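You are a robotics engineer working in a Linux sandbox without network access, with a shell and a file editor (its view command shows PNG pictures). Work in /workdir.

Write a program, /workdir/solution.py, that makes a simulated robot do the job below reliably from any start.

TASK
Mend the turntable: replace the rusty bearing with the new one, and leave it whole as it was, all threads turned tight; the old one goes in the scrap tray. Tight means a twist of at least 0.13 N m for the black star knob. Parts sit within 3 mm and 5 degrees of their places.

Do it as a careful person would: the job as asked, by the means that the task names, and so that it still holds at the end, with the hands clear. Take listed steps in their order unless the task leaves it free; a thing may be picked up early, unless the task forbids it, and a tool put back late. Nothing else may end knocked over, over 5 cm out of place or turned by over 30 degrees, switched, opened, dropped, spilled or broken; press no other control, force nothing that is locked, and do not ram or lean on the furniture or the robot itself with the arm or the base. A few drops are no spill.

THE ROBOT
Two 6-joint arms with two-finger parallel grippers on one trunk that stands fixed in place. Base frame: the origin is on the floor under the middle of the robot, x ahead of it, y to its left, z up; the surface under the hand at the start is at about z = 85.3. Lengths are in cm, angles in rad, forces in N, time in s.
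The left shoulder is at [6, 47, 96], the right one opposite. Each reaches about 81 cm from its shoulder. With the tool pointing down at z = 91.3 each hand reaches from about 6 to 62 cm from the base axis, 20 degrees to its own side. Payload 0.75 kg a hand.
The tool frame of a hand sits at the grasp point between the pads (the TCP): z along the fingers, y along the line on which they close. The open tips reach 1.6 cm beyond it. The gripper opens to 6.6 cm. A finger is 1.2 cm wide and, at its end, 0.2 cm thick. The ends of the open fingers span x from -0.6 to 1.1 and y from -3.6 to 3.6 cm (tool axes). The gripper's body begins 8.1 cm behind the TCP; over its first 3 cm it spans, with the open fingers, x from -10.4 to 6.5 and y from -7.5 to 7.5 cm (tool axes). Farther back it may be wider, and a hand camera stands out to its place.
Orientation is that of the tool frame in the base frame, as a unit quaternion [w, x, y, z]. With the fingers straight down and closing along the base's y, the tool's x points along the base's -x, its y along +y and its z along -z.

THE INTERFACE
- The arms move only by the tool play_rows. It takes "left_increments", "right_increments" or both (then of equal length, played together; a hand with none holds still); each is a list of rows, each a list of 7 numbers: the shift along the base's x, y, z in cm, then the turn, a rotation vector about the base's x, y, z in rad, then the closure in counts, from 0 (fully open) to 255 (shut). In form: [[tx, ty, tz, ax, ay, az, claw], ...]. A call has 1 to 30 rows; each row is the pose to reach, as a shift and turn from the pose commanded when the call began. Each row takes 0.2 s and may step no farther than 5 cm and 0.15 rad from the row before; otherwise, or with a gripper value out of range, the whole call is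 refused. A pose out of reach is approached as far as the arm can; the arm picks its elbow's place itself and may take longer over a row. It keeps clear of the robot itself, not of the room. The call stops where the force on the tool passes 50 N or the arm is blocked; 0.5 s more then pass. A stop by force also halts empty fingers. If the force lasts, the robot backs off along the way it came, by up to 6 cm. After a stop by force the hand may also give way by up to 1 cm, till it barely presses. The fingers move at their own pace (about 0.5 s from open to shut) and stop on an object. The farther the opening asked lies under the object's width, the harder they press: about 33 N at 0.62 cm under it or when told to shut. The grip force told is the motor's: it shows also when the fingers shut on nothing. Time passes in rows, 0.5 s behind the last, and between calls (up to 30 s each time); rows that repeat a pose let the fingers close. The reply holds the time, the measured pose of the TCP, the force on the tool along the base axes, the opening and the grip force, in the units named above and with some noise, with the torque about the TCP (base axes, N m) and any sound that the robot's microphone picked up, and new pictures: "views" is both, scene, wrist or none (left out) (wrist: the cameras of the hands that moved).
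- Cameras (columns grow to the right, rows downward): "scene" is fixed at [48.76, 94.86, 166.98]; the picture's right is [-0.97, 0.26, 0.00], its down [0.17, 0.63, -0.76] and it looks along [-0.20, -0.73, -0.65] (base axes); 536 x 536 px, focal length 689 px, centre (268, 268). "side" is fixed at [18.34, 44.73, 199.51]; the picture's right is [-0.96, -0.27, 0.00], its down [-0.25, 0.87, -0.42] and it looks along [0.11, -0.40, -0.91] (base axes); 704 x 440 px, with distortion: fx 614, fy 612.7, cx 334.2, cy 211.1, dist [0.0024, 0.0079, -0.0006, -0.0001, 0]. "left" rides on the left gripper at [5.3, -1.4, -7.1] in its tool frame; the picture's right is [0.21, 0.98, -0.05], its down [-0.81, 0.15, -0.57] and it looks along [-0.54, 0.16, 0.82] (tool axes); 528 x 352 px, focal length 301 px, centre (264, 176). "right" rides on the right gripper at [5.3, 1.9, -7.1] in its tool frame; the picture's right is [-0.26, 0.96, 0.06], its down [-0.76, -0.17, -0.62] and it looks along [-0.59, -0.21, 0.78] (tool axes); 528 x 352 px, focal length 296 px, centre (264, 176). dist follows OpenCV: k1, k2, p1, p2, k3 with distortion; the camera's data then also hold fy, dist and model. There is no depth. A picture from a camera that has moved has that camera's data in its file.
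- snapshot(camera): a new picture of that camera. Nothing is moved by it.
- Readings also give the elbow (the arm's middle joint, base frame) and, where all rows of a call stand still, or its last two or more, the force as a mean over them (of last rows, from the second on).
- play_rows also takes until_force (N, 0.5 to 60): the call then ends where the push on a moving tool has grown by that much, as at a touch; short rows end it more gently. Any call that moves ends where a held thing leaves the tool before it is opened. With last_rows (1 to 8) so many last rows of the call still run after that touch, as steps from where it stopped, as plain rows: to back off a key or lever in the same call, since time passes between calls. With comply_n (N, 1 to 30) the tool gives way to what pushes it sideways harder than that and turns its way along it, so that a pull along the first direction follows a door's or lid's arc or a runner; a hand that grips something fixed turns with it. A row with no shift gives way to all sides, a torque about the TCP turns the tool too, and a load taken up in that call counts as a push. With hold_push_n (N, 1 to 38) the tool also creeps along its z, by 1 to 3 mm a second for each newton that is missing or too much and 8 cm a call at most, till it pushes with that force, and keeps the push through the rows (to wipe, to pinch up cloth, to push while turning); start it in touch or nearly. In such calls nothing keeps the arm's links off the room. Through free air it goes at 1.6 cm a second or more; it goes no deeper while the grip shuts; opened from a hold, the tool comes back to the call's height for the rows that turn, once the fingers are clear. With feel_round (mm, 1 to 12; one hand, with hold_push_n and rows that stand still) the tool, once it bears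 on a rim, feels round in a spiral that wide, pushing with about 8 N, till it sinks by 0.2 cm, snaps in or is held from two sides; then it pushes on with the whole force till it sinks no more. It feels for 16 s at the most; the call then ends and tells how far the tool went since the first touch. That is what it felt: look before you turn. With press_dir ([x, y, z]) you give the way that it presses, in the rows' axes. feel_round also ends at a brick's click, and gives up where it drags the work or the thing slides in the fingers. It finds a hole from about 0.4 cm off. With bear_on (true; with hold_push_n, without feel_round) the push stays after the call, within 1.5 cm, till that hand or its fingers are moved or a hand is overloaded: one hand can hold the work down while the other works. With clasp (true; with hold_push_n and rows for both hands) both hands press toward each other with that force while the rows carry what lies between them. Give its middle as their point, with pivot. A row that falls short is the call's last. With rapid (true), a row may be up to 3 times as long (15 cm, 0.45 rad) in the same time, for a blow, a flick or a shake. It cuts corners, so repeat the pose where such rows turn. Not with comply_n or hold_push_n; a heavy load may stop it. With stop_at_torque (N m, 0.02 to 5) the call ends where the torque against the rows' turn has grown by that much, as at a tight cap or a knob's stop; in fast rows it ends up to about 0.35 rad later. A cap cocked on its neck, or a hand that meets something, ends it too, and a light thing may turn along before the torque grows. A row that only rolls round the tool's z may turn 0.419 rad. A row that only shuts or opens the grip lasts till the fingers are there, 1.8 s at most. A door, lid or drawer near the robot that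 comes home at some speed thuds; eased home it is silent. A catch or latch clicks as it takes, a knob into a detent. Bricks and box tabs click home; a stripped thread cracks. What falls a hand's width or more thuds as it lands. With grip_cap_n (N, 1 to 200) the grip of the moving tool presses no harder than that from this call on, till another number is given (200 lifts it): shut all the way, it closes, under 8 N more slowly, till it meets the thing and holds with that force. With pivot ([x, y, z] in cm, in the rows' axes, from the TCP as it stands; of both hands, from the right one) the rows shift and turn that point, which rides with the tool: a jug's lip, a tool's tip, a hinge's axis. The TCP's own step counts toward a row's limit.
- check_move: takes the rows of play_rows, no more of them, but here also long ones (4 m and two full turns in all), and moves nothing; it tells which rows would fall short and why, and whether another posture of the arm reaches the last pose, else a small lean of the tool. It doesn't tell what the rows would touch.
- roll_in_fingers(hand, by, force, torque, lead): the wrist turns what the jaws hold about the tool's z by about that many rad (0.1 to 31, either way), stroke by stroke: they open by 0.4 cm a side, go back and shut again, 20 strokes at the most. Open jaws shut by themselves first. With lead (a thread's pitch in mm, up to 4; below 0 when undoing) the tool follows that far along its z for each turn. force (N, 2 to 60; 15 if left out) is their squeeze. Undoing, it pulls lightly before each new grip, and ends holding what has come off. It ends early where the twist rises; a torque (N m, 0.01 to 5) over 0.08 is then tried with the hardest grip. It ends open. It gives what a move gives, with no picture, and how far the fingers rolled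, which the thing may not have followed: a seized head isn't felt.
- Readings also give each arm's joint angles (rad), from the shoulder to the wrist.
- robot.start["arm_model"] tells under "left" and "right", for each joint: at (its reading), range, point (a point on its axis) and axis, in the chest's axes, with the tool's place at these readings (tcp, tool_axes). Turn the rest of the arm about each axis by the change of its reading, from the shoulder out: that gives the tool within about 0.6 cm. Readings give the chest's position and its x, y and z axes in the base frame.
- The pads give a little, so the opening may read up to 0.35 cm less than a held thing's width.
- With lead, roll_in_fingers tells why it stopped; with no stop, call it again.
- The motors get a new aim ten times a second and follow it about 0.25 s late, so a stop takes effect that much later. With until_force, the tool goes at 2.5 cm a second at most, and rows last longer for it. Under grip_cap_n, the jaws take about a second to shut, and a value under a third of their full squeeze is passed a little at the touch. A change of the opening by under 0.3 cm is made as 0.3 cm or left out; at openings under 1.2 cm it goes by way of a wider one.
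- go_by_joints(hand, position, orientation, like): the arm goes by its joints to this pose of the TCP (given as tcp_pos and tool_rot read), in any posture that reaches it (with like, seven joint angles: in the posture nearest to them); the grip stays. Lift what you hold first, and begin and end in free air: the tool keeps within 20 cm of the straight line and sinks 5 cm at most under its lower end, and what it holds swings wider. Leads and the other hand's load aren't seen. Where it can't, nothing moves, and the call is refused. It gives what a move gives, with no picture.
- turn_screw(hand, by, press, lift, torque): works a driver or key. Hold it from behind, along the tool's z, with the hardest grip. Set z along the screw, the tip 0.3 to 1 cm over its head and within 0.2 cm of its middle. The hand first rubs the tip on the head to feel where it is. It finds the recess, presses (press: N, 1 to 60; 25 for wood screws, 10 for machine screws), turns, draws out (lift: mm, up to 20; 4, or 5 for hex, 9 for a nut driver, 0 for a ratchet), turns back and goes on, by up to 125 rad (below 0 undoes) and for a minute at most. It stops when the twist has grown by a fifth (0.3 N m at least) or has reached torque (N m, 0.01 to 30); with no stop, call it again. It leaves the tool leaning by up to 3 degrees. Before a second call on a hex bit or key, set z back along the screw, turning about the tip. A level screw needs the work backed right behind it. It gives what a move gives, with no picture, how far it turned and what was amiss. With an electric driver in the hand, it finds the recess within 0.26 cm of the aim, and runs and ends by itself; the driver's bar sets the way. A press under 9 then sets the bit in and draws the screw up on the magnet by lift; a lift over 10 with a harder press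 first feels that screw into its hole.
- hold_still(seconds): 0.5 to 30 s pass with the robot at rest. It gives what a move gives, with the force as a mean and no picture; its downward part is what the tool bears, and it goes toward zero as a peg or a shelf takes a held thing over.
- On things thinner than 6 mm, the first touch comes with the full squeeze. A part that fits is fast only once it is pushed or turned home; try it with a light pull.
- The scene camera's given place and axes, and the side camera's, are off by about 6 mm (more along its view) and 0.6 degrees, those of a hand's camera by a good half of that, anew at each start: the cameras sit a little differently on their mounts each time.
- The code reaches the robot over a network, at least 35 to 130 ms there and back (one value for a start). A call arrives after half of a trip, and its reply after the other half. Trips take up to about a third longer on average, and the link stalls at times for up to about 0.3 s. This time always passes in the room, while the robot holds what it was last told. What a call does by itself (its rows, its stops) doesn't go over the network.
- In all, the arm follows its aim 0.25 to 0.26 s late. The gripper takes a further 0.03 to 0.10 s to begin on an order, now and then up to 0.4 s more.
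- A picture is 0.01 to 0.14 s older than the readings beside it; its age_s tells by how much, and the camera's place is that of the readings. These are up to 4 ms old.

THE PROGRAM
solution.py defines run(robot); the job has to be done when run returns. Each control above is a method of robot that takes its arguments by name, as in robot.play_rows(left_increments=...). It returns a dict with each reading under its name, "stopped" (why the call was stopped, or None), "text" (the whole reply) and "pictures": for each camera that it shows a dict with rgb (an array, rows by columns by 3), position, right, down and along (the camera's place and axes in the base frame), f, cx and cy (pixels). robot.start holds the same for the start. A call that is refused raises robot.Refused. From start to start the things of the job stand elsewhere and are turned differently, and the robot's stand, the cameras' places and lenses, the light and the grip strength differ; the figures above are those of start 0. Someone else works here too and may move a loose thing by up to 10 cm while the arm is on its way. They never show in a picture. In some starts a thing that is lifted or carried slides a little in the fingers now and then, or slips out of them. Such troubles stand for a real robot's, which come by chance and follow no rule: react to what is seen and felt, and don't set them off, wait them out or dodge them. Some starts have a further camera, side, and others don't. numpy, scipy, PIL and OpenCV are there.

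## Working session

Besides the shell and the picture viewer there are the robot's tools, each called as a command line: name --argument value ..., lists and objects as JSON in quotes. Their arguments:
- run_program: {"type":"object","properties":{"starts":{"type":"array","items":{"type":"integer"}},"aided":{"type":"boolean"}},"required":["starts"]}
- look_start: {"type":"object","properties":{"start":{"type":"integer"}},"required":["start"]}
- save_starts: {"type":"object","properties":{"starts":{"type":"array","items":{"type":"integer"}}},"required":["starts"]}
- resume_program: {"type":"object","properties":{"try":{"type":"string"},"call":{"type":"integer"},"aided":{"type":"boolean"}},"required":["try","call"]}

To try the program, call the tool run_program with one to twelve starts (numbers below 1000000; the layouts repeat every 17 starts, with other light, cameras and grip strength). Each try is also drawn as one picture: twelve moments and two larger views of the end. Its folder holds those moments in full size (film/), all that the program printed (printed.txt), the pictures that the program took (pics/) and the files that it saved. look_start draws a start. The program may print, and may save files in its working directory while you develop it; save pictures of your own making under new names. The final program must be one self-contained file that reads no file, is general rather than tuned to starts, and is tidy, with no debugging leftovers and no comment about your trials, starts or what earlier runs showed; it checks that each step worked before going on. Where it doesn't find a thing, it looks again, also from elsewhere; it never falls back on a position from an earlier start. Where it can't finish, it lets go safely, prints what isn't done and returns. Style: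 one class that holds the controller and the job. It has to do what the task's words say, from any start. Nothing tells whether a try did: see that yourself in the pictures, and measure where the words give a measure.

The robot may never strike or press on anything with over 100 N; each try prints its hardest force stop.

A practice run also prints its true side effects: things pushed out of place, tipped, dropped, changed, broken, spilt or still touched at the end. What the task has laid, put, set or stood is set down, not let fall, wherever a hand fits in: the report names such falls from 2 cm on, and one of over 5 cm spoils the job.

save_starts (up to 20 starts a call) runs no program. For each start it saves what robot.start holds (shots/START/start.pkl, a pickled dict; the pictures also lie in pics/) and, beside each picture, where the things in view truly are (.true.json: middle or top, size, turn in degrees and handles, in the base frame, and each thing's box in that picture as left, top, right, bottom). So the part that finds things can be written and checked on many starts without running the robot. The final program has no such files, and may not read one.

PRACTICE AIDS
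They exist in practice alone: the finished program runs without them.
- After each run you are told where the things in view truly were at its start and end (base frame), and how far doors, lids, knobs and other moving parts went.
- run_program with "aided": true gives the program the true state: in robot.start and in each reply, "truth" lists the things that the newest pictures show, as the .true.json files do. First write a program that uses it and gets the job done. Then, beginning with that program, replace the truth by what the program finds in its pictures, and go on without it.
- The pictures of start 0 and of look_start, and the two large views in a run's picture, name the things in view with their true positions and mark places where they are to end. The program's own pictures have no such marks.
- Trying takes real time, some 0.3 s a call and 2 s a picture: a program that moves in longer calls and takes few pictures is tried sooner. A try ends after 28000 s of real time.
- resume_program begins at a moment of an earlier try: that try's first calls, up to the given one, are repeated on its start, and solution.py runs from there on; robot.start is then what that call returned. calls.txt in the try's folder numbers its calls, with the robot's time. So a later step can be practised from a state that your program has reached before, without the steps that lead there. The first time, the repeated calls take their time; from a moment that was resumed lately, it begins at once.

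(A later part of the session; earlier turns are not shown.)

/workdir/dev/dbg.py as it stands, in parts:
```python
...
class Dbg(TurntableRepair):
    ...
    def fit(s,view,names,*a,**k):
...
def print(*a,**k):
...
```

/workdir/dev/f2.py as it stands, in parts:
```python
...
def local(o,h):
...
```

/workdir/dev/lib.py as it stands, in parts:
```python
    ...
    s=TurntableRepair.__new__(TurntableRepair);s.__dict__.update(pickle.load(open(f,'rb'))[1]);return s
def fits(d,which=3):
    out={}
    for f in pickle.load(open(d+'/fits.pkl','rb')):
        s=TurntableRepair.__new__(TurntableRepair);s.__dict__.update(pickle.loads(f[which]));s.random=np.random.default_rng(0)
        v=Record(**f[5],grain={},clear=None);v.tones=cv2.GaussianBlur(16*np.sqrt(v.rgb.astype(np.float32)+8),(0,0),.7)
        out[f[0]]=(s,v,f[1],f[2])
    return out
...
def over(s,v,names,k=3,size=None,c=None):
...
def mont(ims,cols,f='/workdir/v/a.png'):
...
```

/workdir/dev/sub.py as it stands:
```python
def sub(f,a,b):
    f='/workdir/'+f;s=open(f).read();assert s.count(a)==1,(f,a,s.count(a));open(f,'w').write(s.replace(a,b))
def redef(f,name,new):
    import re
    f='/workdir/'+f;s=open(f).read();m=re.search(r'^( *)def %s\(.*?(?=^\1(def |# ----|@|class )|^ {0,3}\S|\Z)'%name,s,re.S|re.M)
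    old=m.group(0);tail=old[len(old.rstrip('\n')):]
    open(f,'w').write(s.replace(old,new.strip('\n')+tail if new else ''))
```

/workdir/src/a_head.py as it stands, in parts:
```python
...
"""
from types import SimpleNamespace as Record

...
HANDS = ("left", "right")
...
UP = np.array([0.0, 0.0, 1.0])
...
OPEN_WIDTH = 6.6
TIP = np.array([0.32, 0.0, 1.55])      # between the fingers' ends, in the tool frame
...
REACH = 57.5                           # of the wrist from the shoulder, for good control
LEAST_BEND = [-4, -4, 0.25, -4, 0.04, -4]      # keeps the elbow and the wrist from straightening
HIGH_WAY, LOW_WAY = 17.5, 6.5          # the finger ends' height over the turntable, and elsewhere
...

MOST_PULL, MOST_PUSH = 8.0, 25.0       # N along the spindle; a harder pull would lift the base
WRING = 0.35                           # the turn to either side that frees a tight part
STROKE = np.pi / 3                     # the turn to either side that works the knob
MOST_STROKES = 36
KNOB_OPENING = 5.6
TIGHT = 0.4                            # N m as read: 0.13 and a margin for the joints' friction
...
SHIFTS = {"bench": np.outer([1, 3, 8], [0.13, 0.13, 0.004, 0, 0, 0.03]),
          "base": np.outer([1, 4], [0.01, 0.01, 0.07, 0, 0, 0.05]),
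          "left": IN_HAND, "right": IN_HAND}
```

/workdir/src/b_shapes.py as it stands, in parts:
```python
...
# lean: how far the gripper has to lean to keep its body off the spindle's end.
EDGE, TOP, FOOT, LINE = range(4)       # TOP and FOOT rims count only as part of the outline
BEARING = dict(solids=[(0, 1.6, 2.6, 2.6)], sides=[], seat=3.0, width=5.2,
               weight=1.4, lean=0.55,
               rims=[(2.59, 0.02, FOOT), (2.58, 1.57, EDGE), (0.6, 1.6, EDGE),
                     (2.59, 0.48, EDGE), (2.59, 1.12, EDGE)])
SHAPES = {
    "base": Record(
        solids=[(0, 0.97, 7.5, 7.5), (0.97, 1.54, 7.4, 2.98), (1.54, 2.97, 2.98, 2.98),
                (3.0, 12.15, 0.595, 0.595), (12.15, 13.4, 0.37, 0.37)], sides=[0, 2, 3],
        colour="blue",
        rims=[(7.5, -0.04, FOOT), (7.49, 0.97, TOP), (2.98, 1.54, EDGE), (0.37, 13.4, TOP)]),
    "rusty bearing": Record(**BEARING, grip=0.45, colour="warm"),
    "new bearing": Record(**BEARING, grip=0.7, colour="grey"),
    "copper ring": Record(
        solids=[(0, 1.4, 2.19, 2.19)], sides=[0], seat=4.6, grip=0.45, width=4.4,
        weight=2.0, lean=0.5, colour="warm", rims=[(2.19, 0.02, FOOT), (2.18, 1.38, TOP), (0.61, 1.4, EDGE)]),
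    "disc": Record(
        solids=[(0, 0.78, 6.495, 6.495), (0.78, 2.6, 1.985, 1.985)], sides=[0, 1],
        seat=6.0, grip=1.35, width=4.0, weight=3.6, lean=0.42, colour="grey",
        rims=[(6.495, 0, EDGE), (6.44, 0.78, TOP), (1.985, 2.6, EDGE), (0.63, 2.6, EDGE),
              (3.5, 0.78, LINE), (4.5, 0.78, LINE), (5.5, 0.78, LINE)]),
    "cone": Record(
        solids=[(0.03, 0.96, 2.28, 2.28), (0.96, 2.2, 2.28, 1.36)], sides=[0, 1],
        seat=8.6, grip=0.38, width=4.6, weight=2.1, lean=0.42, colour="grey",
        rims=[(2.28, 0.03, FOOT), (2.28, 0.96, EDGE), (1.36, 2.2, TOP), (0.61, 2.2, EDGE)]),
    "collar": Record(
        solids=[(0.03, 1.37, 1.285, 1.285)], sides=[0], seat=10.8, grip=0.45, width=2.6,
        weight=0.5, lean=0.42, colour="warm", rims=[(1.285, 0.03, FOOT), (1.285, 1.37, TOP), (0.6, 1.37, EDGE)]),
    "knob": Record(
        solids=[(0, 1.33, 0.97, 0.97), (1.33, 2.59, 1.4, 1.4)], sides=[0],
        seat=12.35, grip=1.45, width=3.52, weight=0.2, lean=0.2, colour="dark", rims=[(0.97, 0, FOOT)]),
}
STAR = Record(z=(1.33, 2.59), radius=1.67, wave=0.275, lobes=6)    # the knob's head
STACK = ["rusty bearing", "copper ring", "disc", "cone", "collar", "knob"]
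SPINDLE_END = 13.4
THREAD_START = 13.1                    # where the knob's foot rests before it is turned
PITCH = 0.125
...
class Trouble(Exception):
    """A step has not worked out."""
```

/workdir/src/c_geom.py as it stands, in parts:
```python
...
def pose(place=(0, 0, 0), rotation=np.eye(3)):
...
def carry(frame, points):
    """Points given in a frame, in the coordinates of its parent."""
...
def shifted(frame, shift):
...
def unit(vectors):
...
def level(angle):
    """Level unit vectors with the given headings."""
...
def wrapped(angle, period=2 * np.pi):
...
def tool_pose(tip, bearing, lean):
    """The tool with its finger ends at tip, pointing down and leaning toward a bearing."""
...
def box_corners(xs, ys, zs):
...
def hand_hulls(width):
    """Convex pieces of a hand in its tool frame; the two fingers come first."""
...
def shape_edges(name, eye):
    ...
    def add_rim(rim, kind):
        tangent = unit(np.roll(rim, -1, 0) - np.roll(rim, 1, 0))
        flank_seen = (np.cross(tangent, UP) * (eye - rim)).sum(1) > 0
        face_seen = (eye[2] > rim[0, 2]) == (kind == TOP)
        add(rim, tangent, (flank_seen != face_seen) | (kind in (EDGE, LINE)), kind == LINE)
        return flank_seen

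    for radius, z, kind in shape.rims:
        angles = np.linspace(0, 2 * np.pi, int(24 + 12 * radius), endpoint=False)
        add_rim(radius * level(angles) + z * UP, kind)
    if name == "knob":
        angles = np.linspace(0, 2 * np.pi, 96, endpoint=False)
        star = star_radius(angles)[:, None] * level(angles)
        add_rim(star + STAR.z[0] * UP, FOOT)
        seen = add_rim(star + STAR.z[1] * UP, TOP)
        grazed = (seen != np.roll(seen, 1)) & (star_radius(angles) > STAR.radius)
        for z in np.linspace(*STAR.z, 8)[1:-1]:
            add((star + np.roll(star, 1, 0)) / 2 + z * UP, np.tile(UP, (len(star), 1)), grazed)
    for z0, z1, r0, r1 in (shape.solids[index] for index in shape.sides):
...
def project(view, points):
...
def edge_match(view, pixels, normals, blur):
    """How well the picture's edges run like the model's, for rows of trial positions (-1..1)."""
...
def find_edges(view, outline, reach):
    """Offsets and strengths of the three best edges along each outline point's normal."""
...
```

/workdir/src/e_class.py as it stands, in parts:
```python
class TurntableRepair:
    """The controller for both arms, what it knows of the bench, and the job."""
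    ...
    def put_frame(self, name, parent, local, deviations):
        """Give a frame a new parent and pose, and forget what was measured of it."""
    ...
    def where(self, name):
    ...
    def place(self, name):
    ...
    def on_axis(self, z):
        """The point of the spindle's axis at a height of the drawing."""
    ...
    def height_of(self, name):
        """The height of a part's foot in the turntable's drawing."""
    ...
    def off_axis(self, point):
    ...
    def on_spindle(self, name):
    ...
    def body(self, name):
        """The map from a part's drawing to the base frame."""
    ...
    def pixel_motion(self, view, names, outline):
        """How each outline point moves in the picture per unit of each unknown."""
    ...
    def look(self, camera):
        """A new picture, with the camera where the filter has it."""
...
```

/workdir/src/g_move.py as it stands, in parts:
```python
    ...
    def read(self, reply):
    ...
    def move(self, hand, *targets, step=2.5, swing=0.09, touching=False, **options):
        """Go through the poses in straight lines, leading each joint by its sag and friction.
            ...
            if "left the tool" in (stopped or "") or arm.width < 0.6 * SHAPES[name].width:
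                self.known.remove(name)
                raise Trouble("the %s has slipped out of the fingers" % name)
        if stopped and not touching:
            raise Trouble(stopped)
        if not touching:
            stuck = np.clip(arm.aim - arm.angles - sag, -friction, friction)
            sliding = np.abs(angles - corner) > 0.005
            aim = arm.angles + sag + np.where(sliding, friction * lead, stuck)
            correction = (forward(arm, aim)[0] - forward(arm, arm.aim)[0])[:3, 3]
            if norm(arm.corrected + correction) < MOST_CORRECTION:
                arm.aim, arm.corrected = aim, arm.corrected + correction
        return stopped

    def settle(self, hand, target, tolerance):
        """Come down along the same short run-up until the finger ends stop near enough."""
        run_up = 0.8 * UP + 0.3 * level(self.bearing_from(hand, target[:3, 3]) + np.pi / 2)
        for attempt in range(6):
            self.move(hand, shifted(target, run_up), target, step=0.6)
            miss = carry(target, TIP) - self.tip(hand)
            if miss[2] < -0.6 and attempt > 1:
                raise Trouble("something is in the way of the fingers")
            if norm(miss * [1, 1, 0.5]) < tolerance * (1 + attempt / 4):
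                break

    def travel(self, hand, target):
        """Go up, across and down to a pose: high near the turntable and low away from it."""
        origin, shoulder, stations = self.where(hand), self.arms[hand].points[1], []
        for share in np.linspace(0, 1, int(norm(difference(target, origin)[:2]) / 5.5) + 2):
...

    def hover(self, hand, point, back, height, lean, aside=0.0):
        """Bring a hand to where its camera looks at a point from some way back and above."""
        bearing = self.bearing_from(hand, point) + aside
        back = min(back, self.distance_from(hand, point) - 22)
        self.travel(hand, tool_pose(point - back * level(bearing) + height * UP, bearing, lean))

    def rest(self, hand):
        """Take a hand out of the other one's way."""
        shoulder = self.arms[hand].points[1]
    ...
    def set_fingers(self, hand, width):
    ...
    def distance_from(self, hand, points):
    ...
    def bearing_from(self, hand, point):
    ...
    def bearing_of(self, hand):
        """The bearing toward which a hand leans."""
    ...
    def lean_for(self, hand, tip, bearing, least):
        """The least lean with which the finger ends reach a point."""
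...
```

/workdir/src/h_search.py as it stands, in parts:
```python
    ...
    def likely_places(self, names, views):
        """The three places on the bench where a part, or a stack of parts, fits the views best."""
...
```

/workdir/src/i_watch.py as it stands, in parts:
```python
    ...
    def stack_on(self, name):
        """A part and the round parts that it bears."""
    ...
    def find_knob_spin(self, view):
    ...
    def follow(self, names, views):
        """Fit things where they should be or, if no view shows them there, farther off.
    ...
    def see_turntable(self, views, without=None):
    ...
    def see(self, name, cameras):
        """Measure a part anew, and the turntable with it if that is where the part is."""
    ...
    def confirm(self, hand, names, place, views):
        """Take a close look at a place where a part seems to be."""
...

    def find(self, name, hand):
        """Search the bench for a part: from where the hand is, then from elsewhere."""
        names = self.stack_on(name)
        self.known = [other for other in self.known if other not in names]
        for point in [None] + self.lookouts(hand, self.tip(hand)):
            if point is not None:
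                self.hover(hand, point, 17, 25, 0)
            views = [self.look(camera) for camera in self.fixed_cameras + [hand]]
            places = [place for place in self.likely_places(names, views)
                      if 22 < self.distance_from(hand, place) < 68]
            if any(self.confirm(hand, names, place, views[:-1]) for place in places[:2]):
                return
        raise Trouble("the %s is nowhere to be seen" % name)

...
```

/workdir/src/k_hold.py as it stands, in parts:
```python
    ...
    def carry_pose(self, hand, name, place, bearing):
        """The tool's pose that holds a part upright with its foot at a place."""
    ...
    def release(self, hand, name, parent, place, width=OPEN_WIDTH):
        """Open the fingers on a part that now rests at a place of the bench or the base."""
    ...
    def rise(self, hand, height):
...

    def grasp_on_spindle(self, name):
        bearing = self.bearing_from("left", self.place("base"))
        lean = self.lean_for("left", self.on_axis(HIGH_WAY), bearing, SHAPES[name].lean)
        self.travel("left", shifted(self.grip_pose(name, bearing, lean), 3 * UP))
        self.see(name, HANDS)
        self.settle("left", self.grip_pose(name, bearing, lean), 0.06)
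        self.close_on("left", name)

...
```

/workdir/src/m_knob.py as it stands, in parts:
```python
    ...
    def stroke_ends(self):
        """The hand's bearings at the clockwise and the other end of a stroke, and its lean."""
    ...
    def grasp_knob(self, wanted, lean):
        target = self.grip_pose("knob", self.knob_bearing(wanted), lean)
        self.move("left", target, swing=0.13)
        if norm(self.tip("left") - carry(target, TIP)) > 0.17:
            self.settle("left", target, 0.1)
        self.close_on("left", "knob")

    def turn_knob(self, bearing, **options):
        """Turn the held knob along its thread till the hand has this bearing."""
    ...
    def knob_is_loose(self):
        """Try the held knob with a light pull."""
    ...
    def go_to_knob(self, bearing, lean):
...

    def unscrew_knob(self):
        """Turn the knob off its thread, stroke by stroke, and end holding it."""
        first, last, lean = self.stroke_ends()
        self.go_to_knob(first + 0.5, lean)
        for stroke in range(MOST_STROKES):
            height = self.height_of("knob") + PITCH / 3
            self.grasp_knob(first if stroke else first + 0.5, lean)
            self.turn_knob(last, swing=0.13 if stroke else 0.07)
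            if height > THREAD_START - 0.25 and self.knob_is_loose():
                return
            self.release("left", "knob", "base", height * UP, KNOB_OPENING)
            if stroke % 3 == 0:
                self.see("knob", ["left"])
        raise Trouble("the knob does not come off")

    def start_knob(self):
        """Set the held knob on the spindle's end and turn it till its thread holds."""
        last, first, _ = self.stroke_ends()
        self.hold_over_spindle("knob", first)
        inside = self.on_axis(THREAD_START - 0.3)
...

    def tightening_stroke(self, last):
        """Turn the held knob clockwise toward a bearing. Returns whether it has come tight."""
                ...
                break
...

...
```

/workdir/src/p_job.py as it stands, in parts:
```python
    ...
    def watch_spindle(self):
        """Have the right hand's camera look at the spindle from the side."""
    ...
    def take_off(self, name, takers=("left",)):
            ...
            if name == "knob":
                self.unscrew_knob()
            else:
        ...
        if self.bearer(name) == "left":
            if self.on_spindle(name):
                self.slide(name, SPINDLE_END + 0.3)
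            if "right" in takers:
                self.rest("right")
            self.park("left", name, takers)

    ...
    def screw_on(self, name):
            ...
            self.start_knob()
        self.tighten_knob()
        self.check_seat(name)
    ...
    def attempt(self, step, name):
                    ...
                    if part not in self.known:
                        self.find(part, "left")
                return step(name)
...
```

resume_program --try "019_start22" --call 37

```text
start 22: the program ran to its end; ended at 190 s after 76 calls; force stops 0; side effects: none; picture: runs/021_start22/film.png
truly, at the start (base frame, cm): turntable base middle [46.6, 7.1, 90.7], turned -89.0 degrees; new bearing middle [43.2, 22.7, 84.8], turned 153.0 degrees; aluminium turntable disc middle [46.6, 7.1, 91.3], turned -89.0 degrees; centring cone middle [46.6, 7.1, 93.7], turned -89.0 degrees; brass collar middle [46.6, 7.1, 95.5], turned -89.0 degrees; black star knob middle [46.6, 7.1, 97.6], turned -89.0 degrees; scrap top [40.7, -14.2, 84.4], turned -98.0 degrees; scrap tray middle [40.7, -14.2, 85.4], turned -98.0 degrees
truly, at the end (base frame, cm): turntable base middle [46.6, 7.1, 90.7], turned -89.0 degrees; new bearing middle [43.2, 22.7, 84.8], turned 153.0 degrees; aluminium turntable disc middle [46.6, 7.1, 91.3], turned -89.0 degrees; centring cone middle [46.6, 7.1, 93.7], turned -89.0 degrees; brass collar middle [46.6, 7.1, 95.5], turned -89.0 degrees; black star knob middle [46.6, 7.1, 97.6], turned -89.0 degrees; rusty bearing middle [46.6, 7.1, 87.8], turned -89.0 degrees; scrap top [40.7, -14.2, 84.4], turned -98.0 degrees; scrap tray middle [40.7, -14.2, 85.4], turned -98.0 degrees; second bench drawer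 middle [47.2, -17.5, 70.1], slid to 0.0 (shut 0.0, open 36.0); pen cap middle [73.2, 17.3, 88.4], turned 89.0 degrees; first bench drawer middle [46.3, 31.9, 70.1], slid to 0.0 (shut 0.0, open 36.0); steel rule middle [72.1, -23.1, 84.1], turned -176.0 degrees; fineliner pen middle [78.5, 17.7, 88.2], turned 89.0 degrees; angle gauge middle [68.2, -41.8, 85.0], turned -92.0 degrees; blue leg of the angle gauge middle [68.4, -41.9, 85.2], turned to 0.0 degrees (shut 0.0, open 180.0)
truly, parts that move: second bench drawer slides from 0 (shut) to 360 (open) mm: 0 at the start, 0 to 0 on the way, 0 at the end; blue leg of the angle gauge turns from 0 (shut) to 180 (open) degrees: 0 at the start, 0 to 0 on the way, 0 at the end; first bench drawer slides from 0 (shut) to 360 (open) mm: 0 at the start, 0 to 0 on the way, 0 at the end
0.5199999999999998
stretch 57.6 [ 0.63  0.62  0.83  0.44  1.47 -1.24]
   [-11 -11 -15 -16 -16 -15 -14 -16 -16] [13  5 16 17  8  5 -6  4 17]
   [-15 -16 -23 -22 -23 -22 -22 -23 -23] [-3 -1 13 16 15 16 13 23 12]
stretch 58.3 [ 0.65  0.65  0.76  0.37  1.53 -1.19]
   [-17 -17 -17 -18 -18 -17 -17 -18 -18] [15 12 15 21 11 11 22 24 17]
   [-18 -19 -19 -18 -18 -17 -18 -15 -17] [16 19 19 13 17 15 23 20 20]
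stretch 56.8 [ 0.6   0.59  0.91  0.52  1.42 -1.3 ]
   [-2 -3 -5 -4 -4 -5 -6 -6 -5] [21 14 13 12 18 17 13 15 17]
   [-4 -5 -4 -5 -6 -4 -5 -4 -4] [12  9 12 12 13 17  9 17 11]
stretch 51.7 [ 0.64  0.32  1.29  0.33  1.36 -1.27]
   [-13 -13 -12 -12 -13 -13 -11 -11 -10] [16 11  5  8 13 13  4 11  3]
   [-12 -11 -11 -10 -11 -11 -11 -11 -12] [ 7  4  3  6 11  3  7 12 11]
```

```bash
cd /workdir && cat > /tmp/c.py <<'E'
exec(open('/workdir/dev/lib.py').read())
def H(w,side):
    f=hand_hulls(w)[:2]
    d=np.array([[x,y,z] for x,z in((-8.9,-8.1),(-10.4,-10.2),(-6.7,-12.8),(-5.2,-10.6)) for y in(-2.3,2.3)])
    c=np.array([[x,y+side,z] for x,z in((5.5,-6.8),(6.5,-8.3),(5.6,-9),(4.6,-7.6)) for y in(-1,1)])
    return dict(f1=f[0],f2=f[1],rail=box_corners((-2,3),(-7.5,7.5),(-8,-11)),mot=box_corners((-3.5,3),(-3.3,3.3),(-8,-23)),d405=d,cam=c)
def dist(A,B):
    return ConvexHull((A[:,None]-B[None]).reshape(-1,3)).equations[:,3].max()
def cyl(r,z0,z1): a=np.linspace(0,6.283,40,endpoint=False);return np.vstack([r*level(a)+z*UP for z in(z0,z1)])
for s in(.925,1.065):
  for lean in(.75,.8):
    b=1.8;R={k:carry(tool_pose(UP*(1.15*s+.35)-5.7*s*level(b),b,lean),v) for k,v in H(4.5,1.9).items()}
    out=['s',s,'lean',lean,'low %.1f'%R['cam'][:,2].min(),'disc %.2f'%min(dist(v,cyl(6.5*s,6*s,6.8*s)) for v in R.values())]
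    for tag,w,zs,bs,ls in(('knob',5.6,(13.5,14.4),np.arange(-1.1,1.6,.2),(.2,.55)),('pull',6.6,(3.4,5,7,10),(-.55,0,.15,.35),(.55,.62))):
        m=min((dist(carry(tool_pose(UP*z*s,bb,l),v),u),k,j,z,round(bb,1),l) for z in zs for bb in bs for l in ls for k,v in H(w,-1.4).items() for j,u in R.items())
        out+=[tag,'%.2f'%m[0],*m[1:]]
    print(*out)
E
python3 /tmp/c.py
```

```text
s 0.925 lean 0.75 low 4.0 disc 0.96 knob -2.35 f2 d405 13.5 0.9 0.55 pull -1.48 f2 d405 10 0.3 0.55
s 0.925 lean 0.8 low 3.5 disc 1.14 knob -1.69 f2 d405 13.5 0.9 0.55 pull -1.18 f2 d405 7 0.3 0.55
s 1.065 lean 0.75 low 4.2 disc 1.10 knob -0.51 f2 d405 13.5 0.9 0.55 pull -1.05 f2 d405 7 0.3 0.55
s 1.065 lean 0.8 low 3.7 disc 1.31 knob -0.01 f2 d405 13.5 0.9 0.55 pull -0.30 f2 d405 7 0.3 0.55
```

```bash
cd /workdir && sed -i '/^for s in/,$d' /tmp/c.py && cat >> /tmp/c.py <<'E'
s=.925
for b,lean,w,d in((1.8,.8,4.5,5.7),(2.0,.8,4.5,5.7),(2.0,.83,3.5,6.1),(2.15,.83,3.5,6.1),(2.0,.87,3.5,6.1)):
    R={k:carry(tool_pose(UP*(1.15*s+.35)-d*s*level(b),b,lean),v) for k,v in H(w,1.9).items()}
    print(b,lean,w,d,'low %.1f'%R['cam'][:,2].min())
    for tag,w,zs,bs,ls in(('knob.2',5.2,(13.5,),(-1.05,-.5,0,.3,.6,1.05,1.4),(.2,)),('knob.5',5.2,(13.5,),(-1.05,-.5,0,.3,.6,1.05,1.4),(.53,)),('pull',4.8,(3.4,5,7,9,11,13),(-.7,-.35,-.15,0,.15,.35),(.55,))):
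        print('  ',tag,np.array([min(dist(carry(tool_pose(UP*z*s,bb,l),v),u) for z in zs for l in ls for k,v in H(w,-1.4).items() for j,u in R.items()) for bb in bs]))
E
python3 /tmp/c.py
```

```text
1.8 0.8 4.5 5.7 low 3.5
   knob.2 [4.03 1.64 1.06 0.79 0.1  0.17 1.4 ]
   knob.5 [ 4.75  2.92  1.47  0.73 -0.5  -1.47 -0.74]
   pull [ 2.36  2.12  1.33  0.9   0.28 -0.32]
2.0 0.8 4.5 5.7 low 3.5
   knob.2 [ 4.7   2.43  1.15  1.08  0.47 -0.01  0.46]
   knob.5 [ 5.41  3.48  1.88  1.28  0.37 -1.43 -1.35]
   pull [2.46 2.38 2.12 1.48 1.05 0.28]
2.0 0.83 3.5 6.1 low 3.2
   knob.2 [5.46 3.16 1.93 1.87 1.29 0.79 1.24]
   knob.5 [ 6.16  4.25  2.69  2.11  1.16 -0.7  -0.67]
   pull [3.25 3.17 2.77 2.25 1.63 0.89]
2.15 0.83 3.5 6.1 low 3.2
   knob.2 [5.55 3.95 2.13 1.84 1.76 0.82 0.96]
   knob.5 [ 6.25  4.74  3.25  2.36  1.7  -0.3  -0.78]
   pull [3.42 3.15 3.19 2.77 2.25 1.46]
2.0 0.87 3.5 6.1 low 2.8
   knob.2 [5.99 3.79 2.56 2.49 1.91 1.41 1.85]
   knob.5 [ 6.67  4.78  3.33  2.73  1.71 -0.14 -0.13]
   pull [3.81 3.56 3.3  2.73 2.16 1.24]
```

```bash
cd /workdir && cat > /tmp/e.py <<'E'
exec(open('/workdir/dev/sub.py').read())
sub('src/a_head.py','from types import','from contextlib import contextmanager\nfrom types import')
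sub('src/a_head.py','MOST_PULL, MOST_PUSH = 8.0, 25.0  ','MOST_PULL, MOST_PUSH = 10.0, 25.0 ')
sub('src/a_head.py','WRING = 0.35 ','HOLD_DOWN = 15.0                       # N with which the right hand keeps the base in place\nWRING = 0.35 ')
sub('src/g_move.py','''            aim = arm.angles + sag + np.where(sliding, friction * lead, stuck)
''','''            aim = (arm.aim + arm.angles + sag + np.where(sliding, friction * lead, stuck)) / 2
''')
redef('src/g_move.py','settle','''
    def settle(self, hand, target, tolerance):
        """Come down along the same short run-up until the finger ends stop near enough."""
        run_up = 0.8 * UP + 0.3 * level(self.bearing_from(hand, target[:3, 3]) + np.pi / 2)
        held_up = 0
        for attempt in range(9):
            self.move(hand, shifted(target, run_up), target, step=0.6)
            miss = carry(target, TIP) - self.tip(hand)
            held_up = held_up + 1 if miss[2] < -0.6 else 0
            if held_up == 3:
                raise Trouble("something is in the way of the fingers")
            if norm(miss * [1, 1, 0.35]) < tolerance * (1 + attempt / 4):
                break
''')
redef('src/g_move.py','hover','''
    def hover(self, hand, point, back, height, lean, aside=0.0):
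        """Bring a hand to where its camera looks at a point from some way back and above."""
        bearing = self.bearing_from(hand, point) + aside
        back = min(back, self.distance_from(hand, point) - 22)
        tip = point - back * level(bearing) + height * UP
        self.travel(hand, tool_pose(tip, bearing, self.lean_for(hand, tip, bearing, lean)))
''')
sub('src/k_hold.py','''    def grasp_on_spindle(self''','''    @contextmanager
    def base_held(self):
        """Press the right hand's fingers on the base meanwhile, so that it stays in place."""
        arm, origin = self.arms["right"], self.where("right")
        bearing = self.bearing_from("left", self.place("base")) + 1.95
        touch = tool_pose(self.on_axis(1.45) - 5.9 * self.scale * level(bearing), bearing, 0.8)
        clear = touch @ pose([0, 0, -7])
        self.set_fingers("right", 4.0)
        self.move("right", clear)
        try:
            self.move("right", shifted(touch, 0.8 * UP), step=1.2)
            for arm.load in (0.0, -HOLD_DOWN):
                self.move("right", shifted(touch, -0.4 * UP), step=0.4, touching=True)
            if abs(self.tip("right") - carry(touch, TIP))[2] > 0.6:
                raise Trouble("the right hand did not come down on the base")
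            yield
        finally:
            arm.load = 0.0
            self.move("right", shifted(touch, 0.8 * UP), clear, step=0.8)
            self.move("right", origin)
            self.set_fingers("right", OPEN_WIDTH)

    def grasp_on_spindle(self''')
redef('src/k_hold.py','slide','''
    def check_hold(self, name):
        """See how a tight part lies in the fingers, and let go of it before they slide off."""
        self.follow([name], [self.look("left")])
        depth = (self.tip("left") - self.place(name))[2] / self.scale
        if abs(depth - SHAPES[name].grip) > 0.55 and self.height_of(name) < 10.5:
            self.move("left", self.where("left"), touching=True)
            self.release("left", name, "base", self.height_of(name) * UP)
            raise Trouble("the %s has slid in the fingers" % name)

    def slide(self, name, goal, firmness=0.0):
        """Move the held part along the spindle, wringing it to and fro where it sticks.

        Short strides on the way up keep the pull from lifting the base. On the way down the
        part is home once it goes no farther under a push of firmness (N).
        """
        arm, weight = self.arms["left"], SHAPES[name].weight * self.scale ** 3
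        bearing = self.bearing_from("left", self.place("base"))
        way, aside = (1, -0.2) if goal > SPINDLE_END else (-1, 0)
        wringing = [(0.25, aside + WRING), (0.75, aside - WRING), (1, aside)]
        effort, stride, stalls = 0.0, 0.5, 0
        for count in range(90):
            start, sticking = self.height_of(name), effort > 2.4
            length = min(stride, max(way * (goal - start), 0) + 0.4)
            targets = [self.carry_pose("left", name, self.on_axis(start + way * share * length),
                                       bearing + angle)
                       for share, angle in (wringing if sticking else [(1, 0)])]
            arm.load = weight + way * effort
            self.move("left", *targets, step=0.6, swing=0.12, touching=True)
            arm.load, height = weight, self.height_of(name)
            gain = way * (height - start)
            stalls = stalls + 1 if gain < 0.06 else 0
            if height > goal if way > 0 else stalls and height < goal + 0.3 and effort >= firmness:
                return
            if stalls > 12:
                break
            most = (MOST_PULL + 0.5 * stalls) * self.scale ** 3 if way > 0 else MOST_PUSH
            effort = np.clip(effort + 5 * min(length - gain, 0.6), 0, most)
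            if length - gain < 0.3 and effort < 2.4:
                stride = min(2 * stride, 1.8)
            else:
                stride = np.interp(way * effort, [4, 9], [0.7, 0.35])
            if sticking and effort > 5 and count % 3 == 0:
                self.check_hold(name)
        raise Trouble("the %s is stuck on the spindle" % name)
''')
sub('src/p_job.py','''            if self.on_spindle(name):
                self.slide(name, SPINDLE_END + 0.3)
''','''            if self.on_spindle(name):
                with self.base_held() if "bearing" in name else nullcontext():
                    self.slide(name, SPINDLE_END + 0.3)
''')
sub('src/a_head.py','import contextmanager','import contextmanager, nullcontext')
sub('src/m_knob.py','if norm(self.tip("left") - carry(target, TIP)) > 0.17:','if norm((self.tip("left") - carry(target, TIP)) * [1, 1, 0.45]) > 0.17:')
sub('src/m_knob.py','self.settle("left", target, 0.1)','self.settle("left", target, 0.12)')
sub('src/b_shapes.py','grip=1.45','grip=1.35')
redef('src/m_knob.py','unscrew_knob','''
    def unscrew_knob(self):
        """Turn the knob off its thread, stroke by stroke, and end holding it."""
        first, last, lean = self.stroke_ends()
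        self.go_to_knob(first + 0.35, lean)
        for stroke in range(MOST_STROKES):
            height = self.height_of("knob") + PITCH / 3
            self.grasp_knob(first + 0.35, lean)
            if stroke == 0:
                with self.base_held():
                    self.turn_knob(self.bearing_of("left") + 0.4, swing=0.05)
            self.turn_knob(last, swing=0.13)
            if height > THREAD_START - 0.25 and self.knob_is_loose():
                return
            self.release("left", "knob", "base", height * UP, KNOB_OPENING)
            if stroke % 3 == 0:
                self.see("knob", ["left"])
        raise Trouble("the knob does not come off")
''')
redef('src/m_knob.py','tightening_stroke','''
    def running_stroke(self, last):
        """Turn the held knob briskly. Returns whether it has gone stiff or is nearly home."""
        return (self.turn_knob(last, swing=0.13, stop_at_torque=0.6)
                or self.arms["left"].twist > 0.6 * TIGHT
                or self.height_of("knob") < SHAPES["knob"].seat + 0.17)

    def tightening_stroke(self, last):
        """Turn the held knob slowly, feeling for its twist. Returns whether it has come tight."""
        arm = self.arms["left"]
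        for _ in range(6):
            if not self.turn_knob(last, swing=0.045, stop_at_torque=0.25) and arm.twist < TIGHT / 2:
                break
            for _ in range(3):
                self.turn_knob(self.bearing_of("left") - 0.075)
                if arm.twist > TIGHT:
                    return True
            if wrapped(self.bearing_of("left") - last) < 0.1:
                break
        return False
''')
redef('src/m_knob.py','tighten_knob','''
    def screw_knob(self, span, stroke):
        """Make clockwise strokes over a span, with a new grip for each, till one reports its end."""
        last, _, lean = self.stroke_ends()
        for count in range(MOST_STROKES):
            if count % 3 == 0:
                self.see("knob", ["left"])
            height = self.height_of("knob") - PITCH * span / (2 * np.pi)
            self.grasp_knob(last + span - 0.25, lean)
            done = stroke(last)
            self.release("left", "knob", "base", height * UP, KNOB_OPENING)
            if done:
                return
        raise Trouble("the knob does not come tight")

    def tighten_knob(self):
        self.screw_knob(2 * STROKE, self.running_stroke)
        with self.base_held():
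            self.screw_knob(STROKE, self.tightening_stroke)
        self.rise("left", 3.5)
''')
# searching
sub('src/i_watch.py','''    def find(self, name, hand):''','''    def find_on_spindle(self, name):
        """Look for a part that got away at the spindle: on its seat, or stuck higher up."""
        self.watch_spindle()
        self.hover("left", self.place("base"), 7, 17, 0.3)
        views, seat = [self.look(hand) for hand in ("right", "left")], SHAPES[name].seat
        self.see_turntable(views, without=name)
        scores = {}
        for height in np.arange(seat, SPINDLE_END, 0.08):
            self.put_frame(name, "base", pose(height * UP), SHIFTS["base"][1])
            scores[height] = 0
            for view in views:
                outline = self.outline(view, [name], alone=True)
                scores[height] += edge_match(view, outline.pixels[None], outline.normals, 1.0).mean()
        self.frames[name].local[2, 3] = max(scores, key=scores.get)
        if name == "knob":
            self.find_knob_spin(views[1])
        self.known.append(name)
        if not any([self.fit(view, [name], 0.6) for view in views]):
            self.known.remove(name)
            self.put_frame(name, "bench", pose(), [0] * 6)
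        return name in self.known

    def find(self, name, hand):''')
redef('src/i_watch.py','find','''
    def find(self, name):
        """Search for a part: from where the hands are, then from other places along the bench."""
        names = self.stack_on(name)
        self.known = [other for other in self.known if other not in names]
        if name != "base" and self.off_axis(self.place(name)) < 2 and self.find_on_spindle(name):
            return
        lookouts = [(hand, point) for hand in HANDS for point in self.lookouts(hand, self.tip(hand))]
        for hand, point in [("left", None)] + lookouts:
            if point is not None:
                self.hover(hand, point, 17, 25, 0)
            views = [self.look(camera) for camera in self.fixed_cameras + [hand]]
            places = [place for place in self.likely_places(names, views)
                      if 22 < self.distance_from(hand, place) < FARTHEST]
            if any(self.confirm(hand, names, place, views[:-1]) for place in places[:2]):
                return
        raise Trouble("the %s is nowhere to be seen" % name)
''')
sub('src/a_head.py','LEAST_BEND =','FARTHEST = 66.0                        # from the shoulder, for a part on the bench\nLEAST_BEND =')
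sub('src/p_job.py','self.find(part, "left")','self.find(part)')
E
python3 /tmp/e.py; grep -n "busy" src/*; grep -B3 -A12 "PRINT Trying" runs/019_start27/dbg.txt | cut -c1-135
```

```text
src/e_class.py:42:            tool=chest @ pose(model["tcp"], tool_axes), claw=0, load=0.0, corrected=0, busy=True,
src/p_job.py:5:        if abs(self.off_axis(self.tip("right")) - 18) > 2.5 or self.arms["right"].busy:
src/p_job.py:7:            self.arms["right"].busy = False
src/p_job.py:60:        self.arms["right"].busy = True
 fit 103 @342 left copper 0 [45.89 61.33 85.3 ] d [0. 0. 0.] tilt 0.0 T [45.1 61.5 85.1] 0 age 0
 fit 104 @342 left copper 0 [45.89 61.33 85.3 ] d [0. 0. 0.] tilt 0.0 T [45.1 61.5 85.1] 0 age 0
 fit 105 @342 left copper 0 [45.89 61.33 85.3 ] d [0. 0. 0.] tilt 0.0 T [45.1 61.5 85.1] 0 age 0
PRINT Trying again, as the copper ring is not where it was.
 fit 106 @345 scene copper None [46.   61.25 85.31] d [0. 0. 0.] tilt 0.0 T [45.1 61.5 85.1] 0 age 0
 fit 107 @345 side copper None [46.   61.25 85.31] d [0. 0. 0.] tilt 0.0 T [45.1 61.5 85.1] 0 age 0
 fit 108 @347 left copper 0.716 [45.92 61.32 85.32] d [-0.08  0.07  0.  ] tilt 0.0 T [45.1 61.5 85.1] 0 age 0
 fit 109 @349 left copper 0.653 [45.89 61.33 85.32] d [-0.03  0.   -0.  ] tilt 0.0 T [45.1 61.5 85.1] 0 age 0
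 fit 110 @351 left copper 0 [45.89 61.33 85.32] d [0. 0. 0.] tilt 0.0 T [45.1 61.5 85.1] 0 age 0
 fit 111 @351 left copper 0 [45.89 61.33 85.32] d [0. 0. 0.] tilt 0.0 T [45.1 61.5 85.1] 0 age 0
 fit 112 @351 left copper 0.589 [45.89 61.23 85.29] d [-0.   -0.1  -0.03] tilt 0.0 T [45.1 61.5 85.1] 0 age 0
 fit 113 @358 left base+new be 1.0 [38.31 15.76 88.36] d [ 0.05 -0.02 -0.  ] tilt 0.0 T [37.9 16.  88.2] 0 age 0
 fit 114 @358 right base+new be 0.889 [38.27 15.79 88.36] d [-0.04  0.03 -0.  ] tilt 0.0 T [37.9 16.  88.2] 0 age 0
 fit 115 @358 left copper 0.693 [ 38.05  15.63 100.27] d [ 0.   -0.22 -0.18] tilt 0.2 T [ 37.9  15.7 100. ] 1 age 0
 fit 116 @358 right copper 0.696 [ 38.18  15.56 100.13] d [ 0.13 -0.07 -0.14] tilt 0.7 T [ 37.9  15.7 100. ] 1 age 0
 fit 117 @365 left base+new be 0.971 [38.28 15.8  88.34] d [ 0.01  0.01 -0.  ] tilt 0.0 T [37.9 16.  88.2] 0 age 0
```

```bash
cd /workdir && cat > dev/ov.py <<'E'
exec(open('/workdir/dev/lib.py').read())
# ov.py run:fit,fit ...   overlays after a forced refit
ims=[]
for a in sys.argv[1:]:
    d,ks=a.split(':');F=fits('runs/'+d)
    for k in map(int,ks.split(',')):
        s,v,names,r=F[k];r2=s.fit(v,names,0.01);P=s.outline(v,names,alone=True).pixels
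        z=min(300/np.ptp(P,axis=0).max(),5);im=over(s,v,names,z,380,P.mean(0))
        cv2.putText(im,'%s %d %.2f'%(d[-2:],k,r2 or 0),(4,20),0,.7,(0,0,255),2);ims.append(im)
mont(ims,min(len(ims),4 if len(ims)!=10 else 5))
E
python3 dev/ov.py 019_start27:103,110,115 019_start21:119,125,157 019_start22:155,131,24,93
```

```text
(no output)
```

View /workdir/v/a.png

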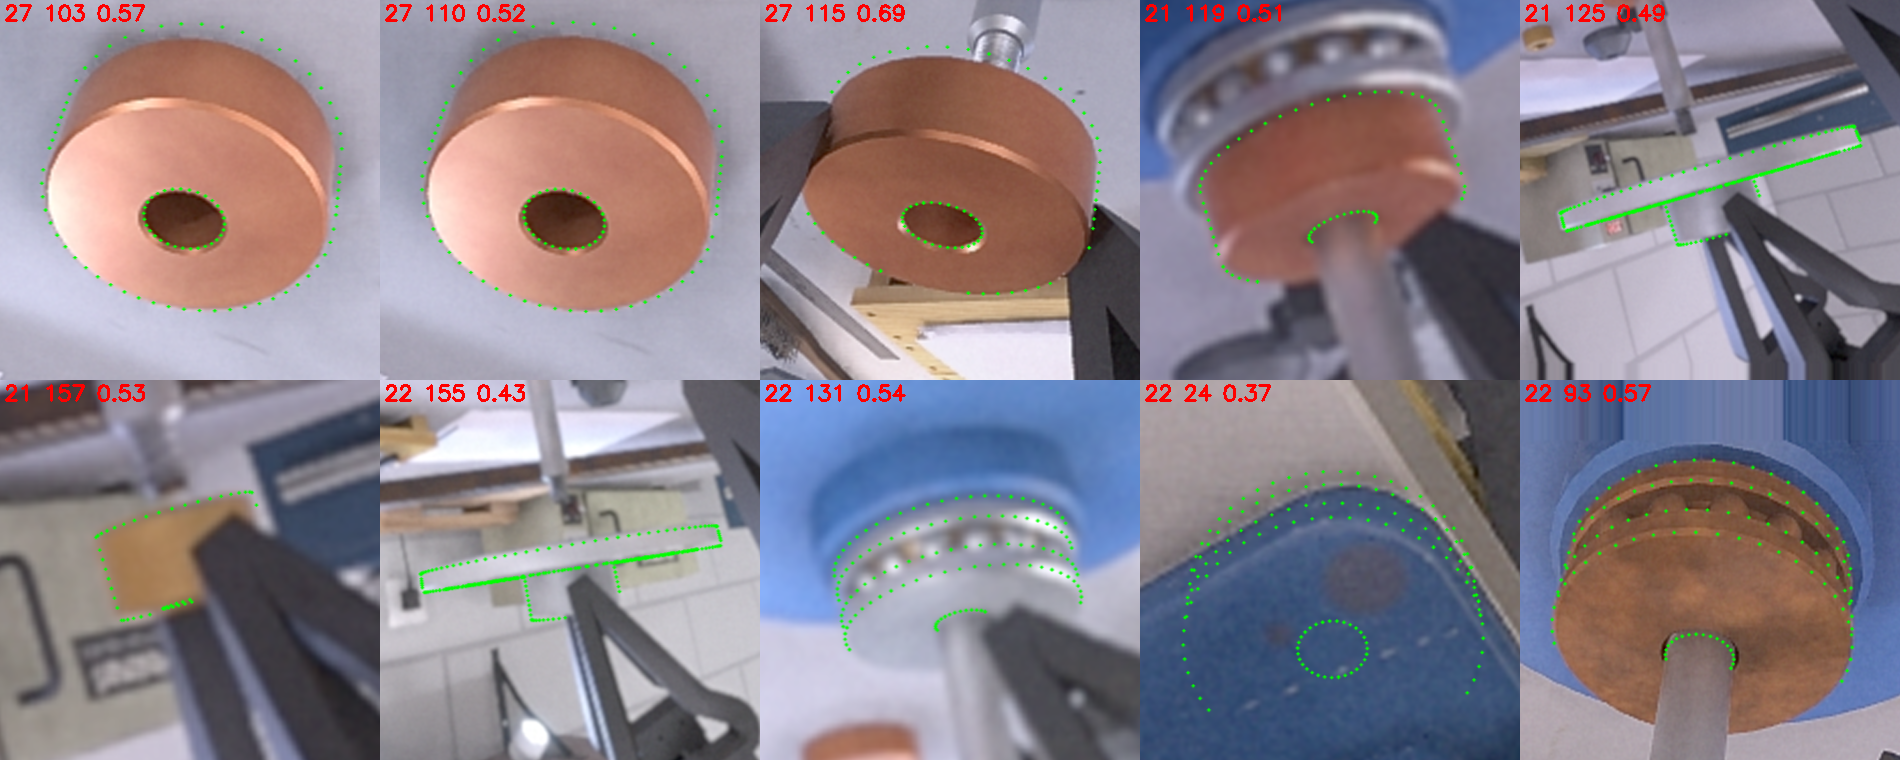

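```bash
cd /workdir && nproc && cat > /tmp/e.py <<'E'
exec(open('/workdir/dev/sub.py').read())
sub('src/c_geom.py','''        add_rim(radius * level(angles) + z * UP, kind)
''','''        if kind not in (LINE, HOLE) or eye[2] - z > 0.25 * norm(eye[:2]):
            add_rim(radius * level(angles) + z * UP, kind)
''')
sub('src/c_geom.py','(kind in (EDGE, LINE))','(kind not in (TOP, FOOT))')
sub('src/b_shapes.py','EDGE, TOP, FOOT, LINE = range(4)       #','EDGE, TOP, FOOT, HOLE, LINE = range(5)         #')
import re
s=open('/workdir/src/b_shapes.py').read();s=re.sub(r'\((0\.6\d?, [\d.]+), EDGE\)',r'(\1, HOLE)',s);open('/workdir/src/b_shapes.py','w').write(s)
E
python3 /tmp/e.py; cat > dev/t3.py <<'E'
exec(open('/workdir/dev/lib.py').read())
# joint least squares of a part's rims over many views
import itertools
cv2.setNumThreads(1)
ALL=[(d,k,x) for d in sorted(glob.glob('runs/019_*')) for k,x in fits(d).items()]
for name in sys.argv[1:]:
    sh=SHAPES[name];V=[x for d,k,x in ALL if x[2]==[name] and x[1].camera in HANDS and x[3]];V=V[::len(V)//40+1]
    R0=[list(r) for r in sh.rims];S0=[list(x) for x in sh.solids]
    def setp(p):
        sh.rims=[(r+p[2*i],z+p[2*i+1],k) for i,(r,z,k) in enumerate(R0)]
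        sh.solids=[(a+.1,b-.1,c+p[-1]-.0,d+p[-1]) for a,b,c,d in S0]
    p=np.zeros(2*len(R0)+1)
    for it in range(4):
        A=np.eye(len(p))/.03**2;b=-A@p;shs=[]
        for s0,v,names,r in V:
            s=copy.deepcopy(s0);setp(p);C0=s.covariance;x0=s.state;r=s.fit(v,names,.01)
            if not r: continue
            shs.append(r);o=s.outline(v,names);off,st=find_edges(v,o,4);i=np.abs(off).argmin(1);n=np.arange(len(i));off,st=off[n,i],st[n,i]
            w=.5*np.minimum(st/12,1)/(1+(off/2)**2)**2
            B=s.body(name);L=carry(inv(B),o.points);rr=norm(L[:,:2],axis=1);J=np.zeros((len(L),len(p)))
            dr=((project(v,carry(B,L+.001*unit(L*[1,1,0])))-o.pixels)*o.normals).sum(1)/.001;dz=((project(v,carry(B,L+.001*UP))-o.pixels)*o.normals).sum(1)/.001
            rest=np.ones(len(L),bool)
            for j,(r_,z_,k_) in enumerate(sh.rims):
                m=(abs(rr-r_)<1e-4)&(abs(L[:,2]-z_)<1e-4);J[m,2*j]=dr[m];J[m,2*j+1]=dz[m];rest&=~m
            J[rest,-1]=dr[rest]
            val,vec=np.linalg.eigh(C0);root=(vec*np.sqrt(abs(val)))[:,val>1e-12];G=((s.pixel_motion(v,names,o)@root)*o.normals[...,None]).sum(1);u=np.linalg.lstsq(root,s.state-x0,rcond=None)[0]
            GG=inv(np.eye(len(u))+G.T@(G*w[:,None]));JG=J.T@(G*w[:,None])
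            A+=J.T@(J*w[:,None])-JG@GG@JG.T;b+=J.T@(w*off)-JG@GG@(G.T@(w*off)-u)
        if it in(0,3): print(name,len(V),'share mean %.2f low'%np.mean(shs),np.sort(shs)[:5])
        p=p+np.linalg.solve(A,b)
    setp(p);print('  ',[(round(r,3),round(z,3),k) for r,z,k in np.array(sh.rims).tolist()],'side',round(p[-1],3))
E
python3 dev/t3.py "copper ring" collar cone disc "new bearing" "rusty bearing"
```

```text
2bash:  4498 Killed                     python3 dev/t3.py "copper ring" collar cone disc "new bearing" "rusty bearing"
```

```bash
cd /workdir && python3 - <<'E'
exec(open('/workdir/dev/sub.py').read())
sub('dev/lib.py','def fits(d,which=3):','def fits(d,which=3,sel=lambda f:True):')
sub('dev/lib.py',"        s=TurntableRepair.__new__(TurntableRepair);s.__dict__.update(pickle.loads(f[which]))","        if not sel(f): continue\n        s=TurntableRepair.__new__(TurntableRepair);s.__dict__.update(pickle.loads(f[which]))")
sub('dev/t3.py',"ALL=[(d,k,x) for d in sorted(glob.glob('runs/019_*')) for k,x in fits(d).items()]\nfor name in sys.argv[1:]:\n","for name in sys.argv[1:]:\n    ALL=[(d,k,x) for d in sorted(glob.glob('runs/019_*')) for k,x in fits(d,3,lambda f:f[1]==[name]).items()]\n")
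E
timeout 560 python3 dev/t3.py "copper ring" collar cone disc "new bearing" "rusty bearing"
```

```text
copper ring 32 share mean 0.84 low [0.67 0.67 0.71 0.72 0.76]
copper ring 32 share mean 0.95 low [0.75 0.8  0.86 0.89 0.89]
   [(2.176, 0.057, 2.0), (2.161, 1.371, 1.0), (0.608, 1.338, 3.0)] side -0.009
collar 33 share mean 0.91 low [0.63 0.68 0.71 0.72 0.77]
collar 33 share mean 0.92 low [0.68 0.71 0.72 0.75 0.79]
   [(1.282, 0.068, 2.0), (1.263, 1.371, 1.0), (0.613, 1.342, 3.0)] side -0.01
cone 37 share mean 0.78 low [0.6  0.62 0.62 0.63 0.65]
cone 37 share mean 0.86 low [0.5  0.64 0.64 0.67 0.67]
   [(2.275, -0.005, 2.0), (2.294, 0.948, 0.0), (1.398, 2.151, 1.0), (0.612, 2.088, 3.0)] side -0.0
disc 31 share mean 0.86 low [0.78 0.79 0.8  0.81 0.81]
disc 31 share mean 0.89 low [0.77 0.81 0.82 0.84 0.84]
   [(6.489, -0.004, 0.0), (6.45, 0.756, 1.0), (1.97, 2.621, 0.0), (0.615, 2.516, 3.0), (3.497, 0.78, 4.0), (4.497, 0.778, 4.0), (5.498, 0.776, 4.0)] side 0.011
new bearing 26 share mean 0.74 low [0.61 0.64 0.65 0.65 0.65]
new bearing 26 share mean 0.78 low [0.59 0.65 0.65 0.67 0.68]
   [(2.58, 0.001, 2.0), (2.582, 1.606, 0.0), (0.608, 1.561, 3.0), (2.571, 0.506, 0.0), (2.591, 1.106, 0.0)] side 0.0
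rusty bearing 36 share mean 0.81 low [0.64 0.68 0.69 0.71 0.75]
rusty bearing 36 share mean 0.84 low [0.42 0.75 0.77 0.77 0.79]
   [(2.584, 0.049, 2.0), (2.593, 1.537, 0.0), (0.614, 1.544, 3.0), (2.607, 0.573, 0.0), (2.598, 1.162, 0.0)] side 0.0
```

```bash
cd /workdir && python3 - <<'E'
import re
s=open('src/b_shapes.py').read()
a=s.index('BEARING = dict');b=s.index('STAR =')
s=s[:a]+'''BEARING = dict(
    solids=[(0, 1.55, 2.6, 2.6)], sides=[], seat=3.0, width=5.2, weight=1.4, lean=0.55,
    rims=[(2.58, 0.03, FOOT), (2.585, 1.57, EDGE), (0.61, 1.55, HOLE),
          (2.59, 0.53, EDGE), (2.59, 1.13, EDGE)])
SHAPES = {
    "base": Record(
        solids=[(0, 0.97, 7.5, 7.5), (0.97, 1.54, 7.4, 2.98), (1.54, 2.97, 2.98, 2.98),
                (3.0, 12.15, 0.595, 0.595), (12.15, 13.4, 0.37, 0.37)],
        sides=[0, 2, 3], colour="blue",
        rims=[(7.5, -0.04, FOOT), (7.49, 0.97, TOP), (2.98, 1.54, EDGE), (0.37, 13.4, TOP)]),
    "rusty bearing": Record(**BEARING, grip=0.4, colour="warm"),
    "new bearing": Record(**BEARING, grip=0.7, colour="grey"),
    "copper ring": Record(
        solids=[(0.05, 1.34, 2.18, 2.18)], sides=[0], colour="warm",
        seat=4.6, grip=0.45, width=4.4, weight=2.0, lean=0.5,
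        rims=[(2.175, 0.06, FOOT), (2.16, 1.37, TOP), (0.61, 1.34, HOLE)]),
    "disc": Record(
        solids=[(0, 0.76, 6.495, 6.495), (0.76, 2.52, 1.99, 1.99)], sides=[0, 1], colour="grey",
        seat=6.0, grip=1.35, width=4.0, weight=3.6, lean=0.42,
        rims=[(6.49, 0, EDGE), (6.45, 0.76, TOP), (1.97, 2.6, EDGE), (0.61, 2.52, HOLE),
              (3.5, 0.78, LINE), (4.5, 0.78, LINE), (5.5, 0.78, LINE)]),
    "cone": Record(
        solids=[(0.03, 0.97, 2.28, 2.28), (0.97, 2.11, 2.28, 1.44)], sides=[0, 1], colour="grey",
        seat=8.6, grip=0.38, width=4.6, weight=2.1, lean=0.42,
        rims=[(2.275, 0.02, FOOT), (2.29, 0.97, EDGE), (1.4, 2.17, TOP), (0.61, 2.11, HOLE)]),
    "collar": Record(
        solids=[(0.05, 1.34, 1.28, 1.28)], sides=[0], colour="warm",
        seat=10.8, grip=0.45, width=2.6, weight=0.5, lean=0.42,
        rims=[(1.28, 0.06, FOOT), (1.265, 1.37, TOP), (0.61, 1.34, HOLE)]),
    "knob": Record(
        solids=[(0, 1.33, 0.97, 0.97), (1.33, 2.59, 1.4, 1.4)], sides=[0], colour="dark",
        seat=12.35, grip=1.35, width=3.52, weight=0.2, lean=0.2, rims=[(0.97, 0, FOOT)]),
}
'''+s[b:]
open('src/b_shapes.py','w').write(s)
E
cat > dev/t4.py <<'E'
exec(open('/workdir/dev/lib.py').read())
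# refit all single-part fits of runs; list the worst
import collections
A=collections.defaultdict(list)
for d in sorted(glob.glob('runs/%s_*'%sys.argv[1])):
    for k,(s,v,n,r) in fits(d,3,lambda f:len(f[1])==1 and f[1][0] in SHAPES and f[5]['camera'] in HANDS and f[2] is not None).items():
        r=s.fit(v,n,.01)
        if r: A[n[0],v.camera].append((round(float(r),2),d[-2:]+':%d'%k))
for k in sorted(A): print(*k,len(A[k]),'med %.2f'%np.median([a[0] for a in A[k]]),*sorted(A[k])[:3])
E
python3 dev/t4.py 019
```

```text
base left 22 med 0.99 (0.83, '24:93') (0.93, '21:90') (0.93, '22:128')
base right 82 med 0.96 (0.87, '21:78') (0.88, '21:73') (0.88, '21:74')
collar left 42 med 0.99 (0.85, '24:57') (0.93, '21:172') (0.93, '25:47')
collar right 26 med 0.89 (0.6, '22:73') (0.62, '25:173') (0.7, '22:215')
cone left 45 med 0.95 (0.89, '25:166') (0.9, '21:56') (0.9, '27:52')
cone right 29 med 0.86 (0.57, '22:189') (0.65, '20:150') (0.65, '22:197')
copper ring left 47 med 0.97 (0.77, '27:103') (0.83, '25:118') (0.87, '25:62')
copper ring right 24 med 0.84 (0.57, '21:119') (0.64, '27:116') (0.68, '22:149')
disc left 43 med 0.91 (0.8, '25:140') (0.83, '22:82') (0.83, '24:65')
disc right 27 med 0.85 (0.56, '22:155') (0.61, '22:83') (0.65, '22:171')
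knob left 129 med 0.91 (0.81, '25:226') (0.82, '20:202') (0.84, '21:185')
knob right 39 med 0.83 (0.69, '21:33') (0.7, '22:221') (0.7, '22:253')
new bearing left 35 med 0.79 (0.35, '22:24') (0.67, '25:81') (0.68, '25:82')
new bearing right 18 med 0.68 (0.48, '21:97') (0.52, '21:93') (0.59, '25:86')
rusty bearing left 12 med 0.83 (0.65, '24:92') (0.77, '25:74') (0.78, '24:78')
rusty bearing right 26 med 0.84 (0.71, '21:85') (0.74, '22:103') (0.76, '21:87')
```

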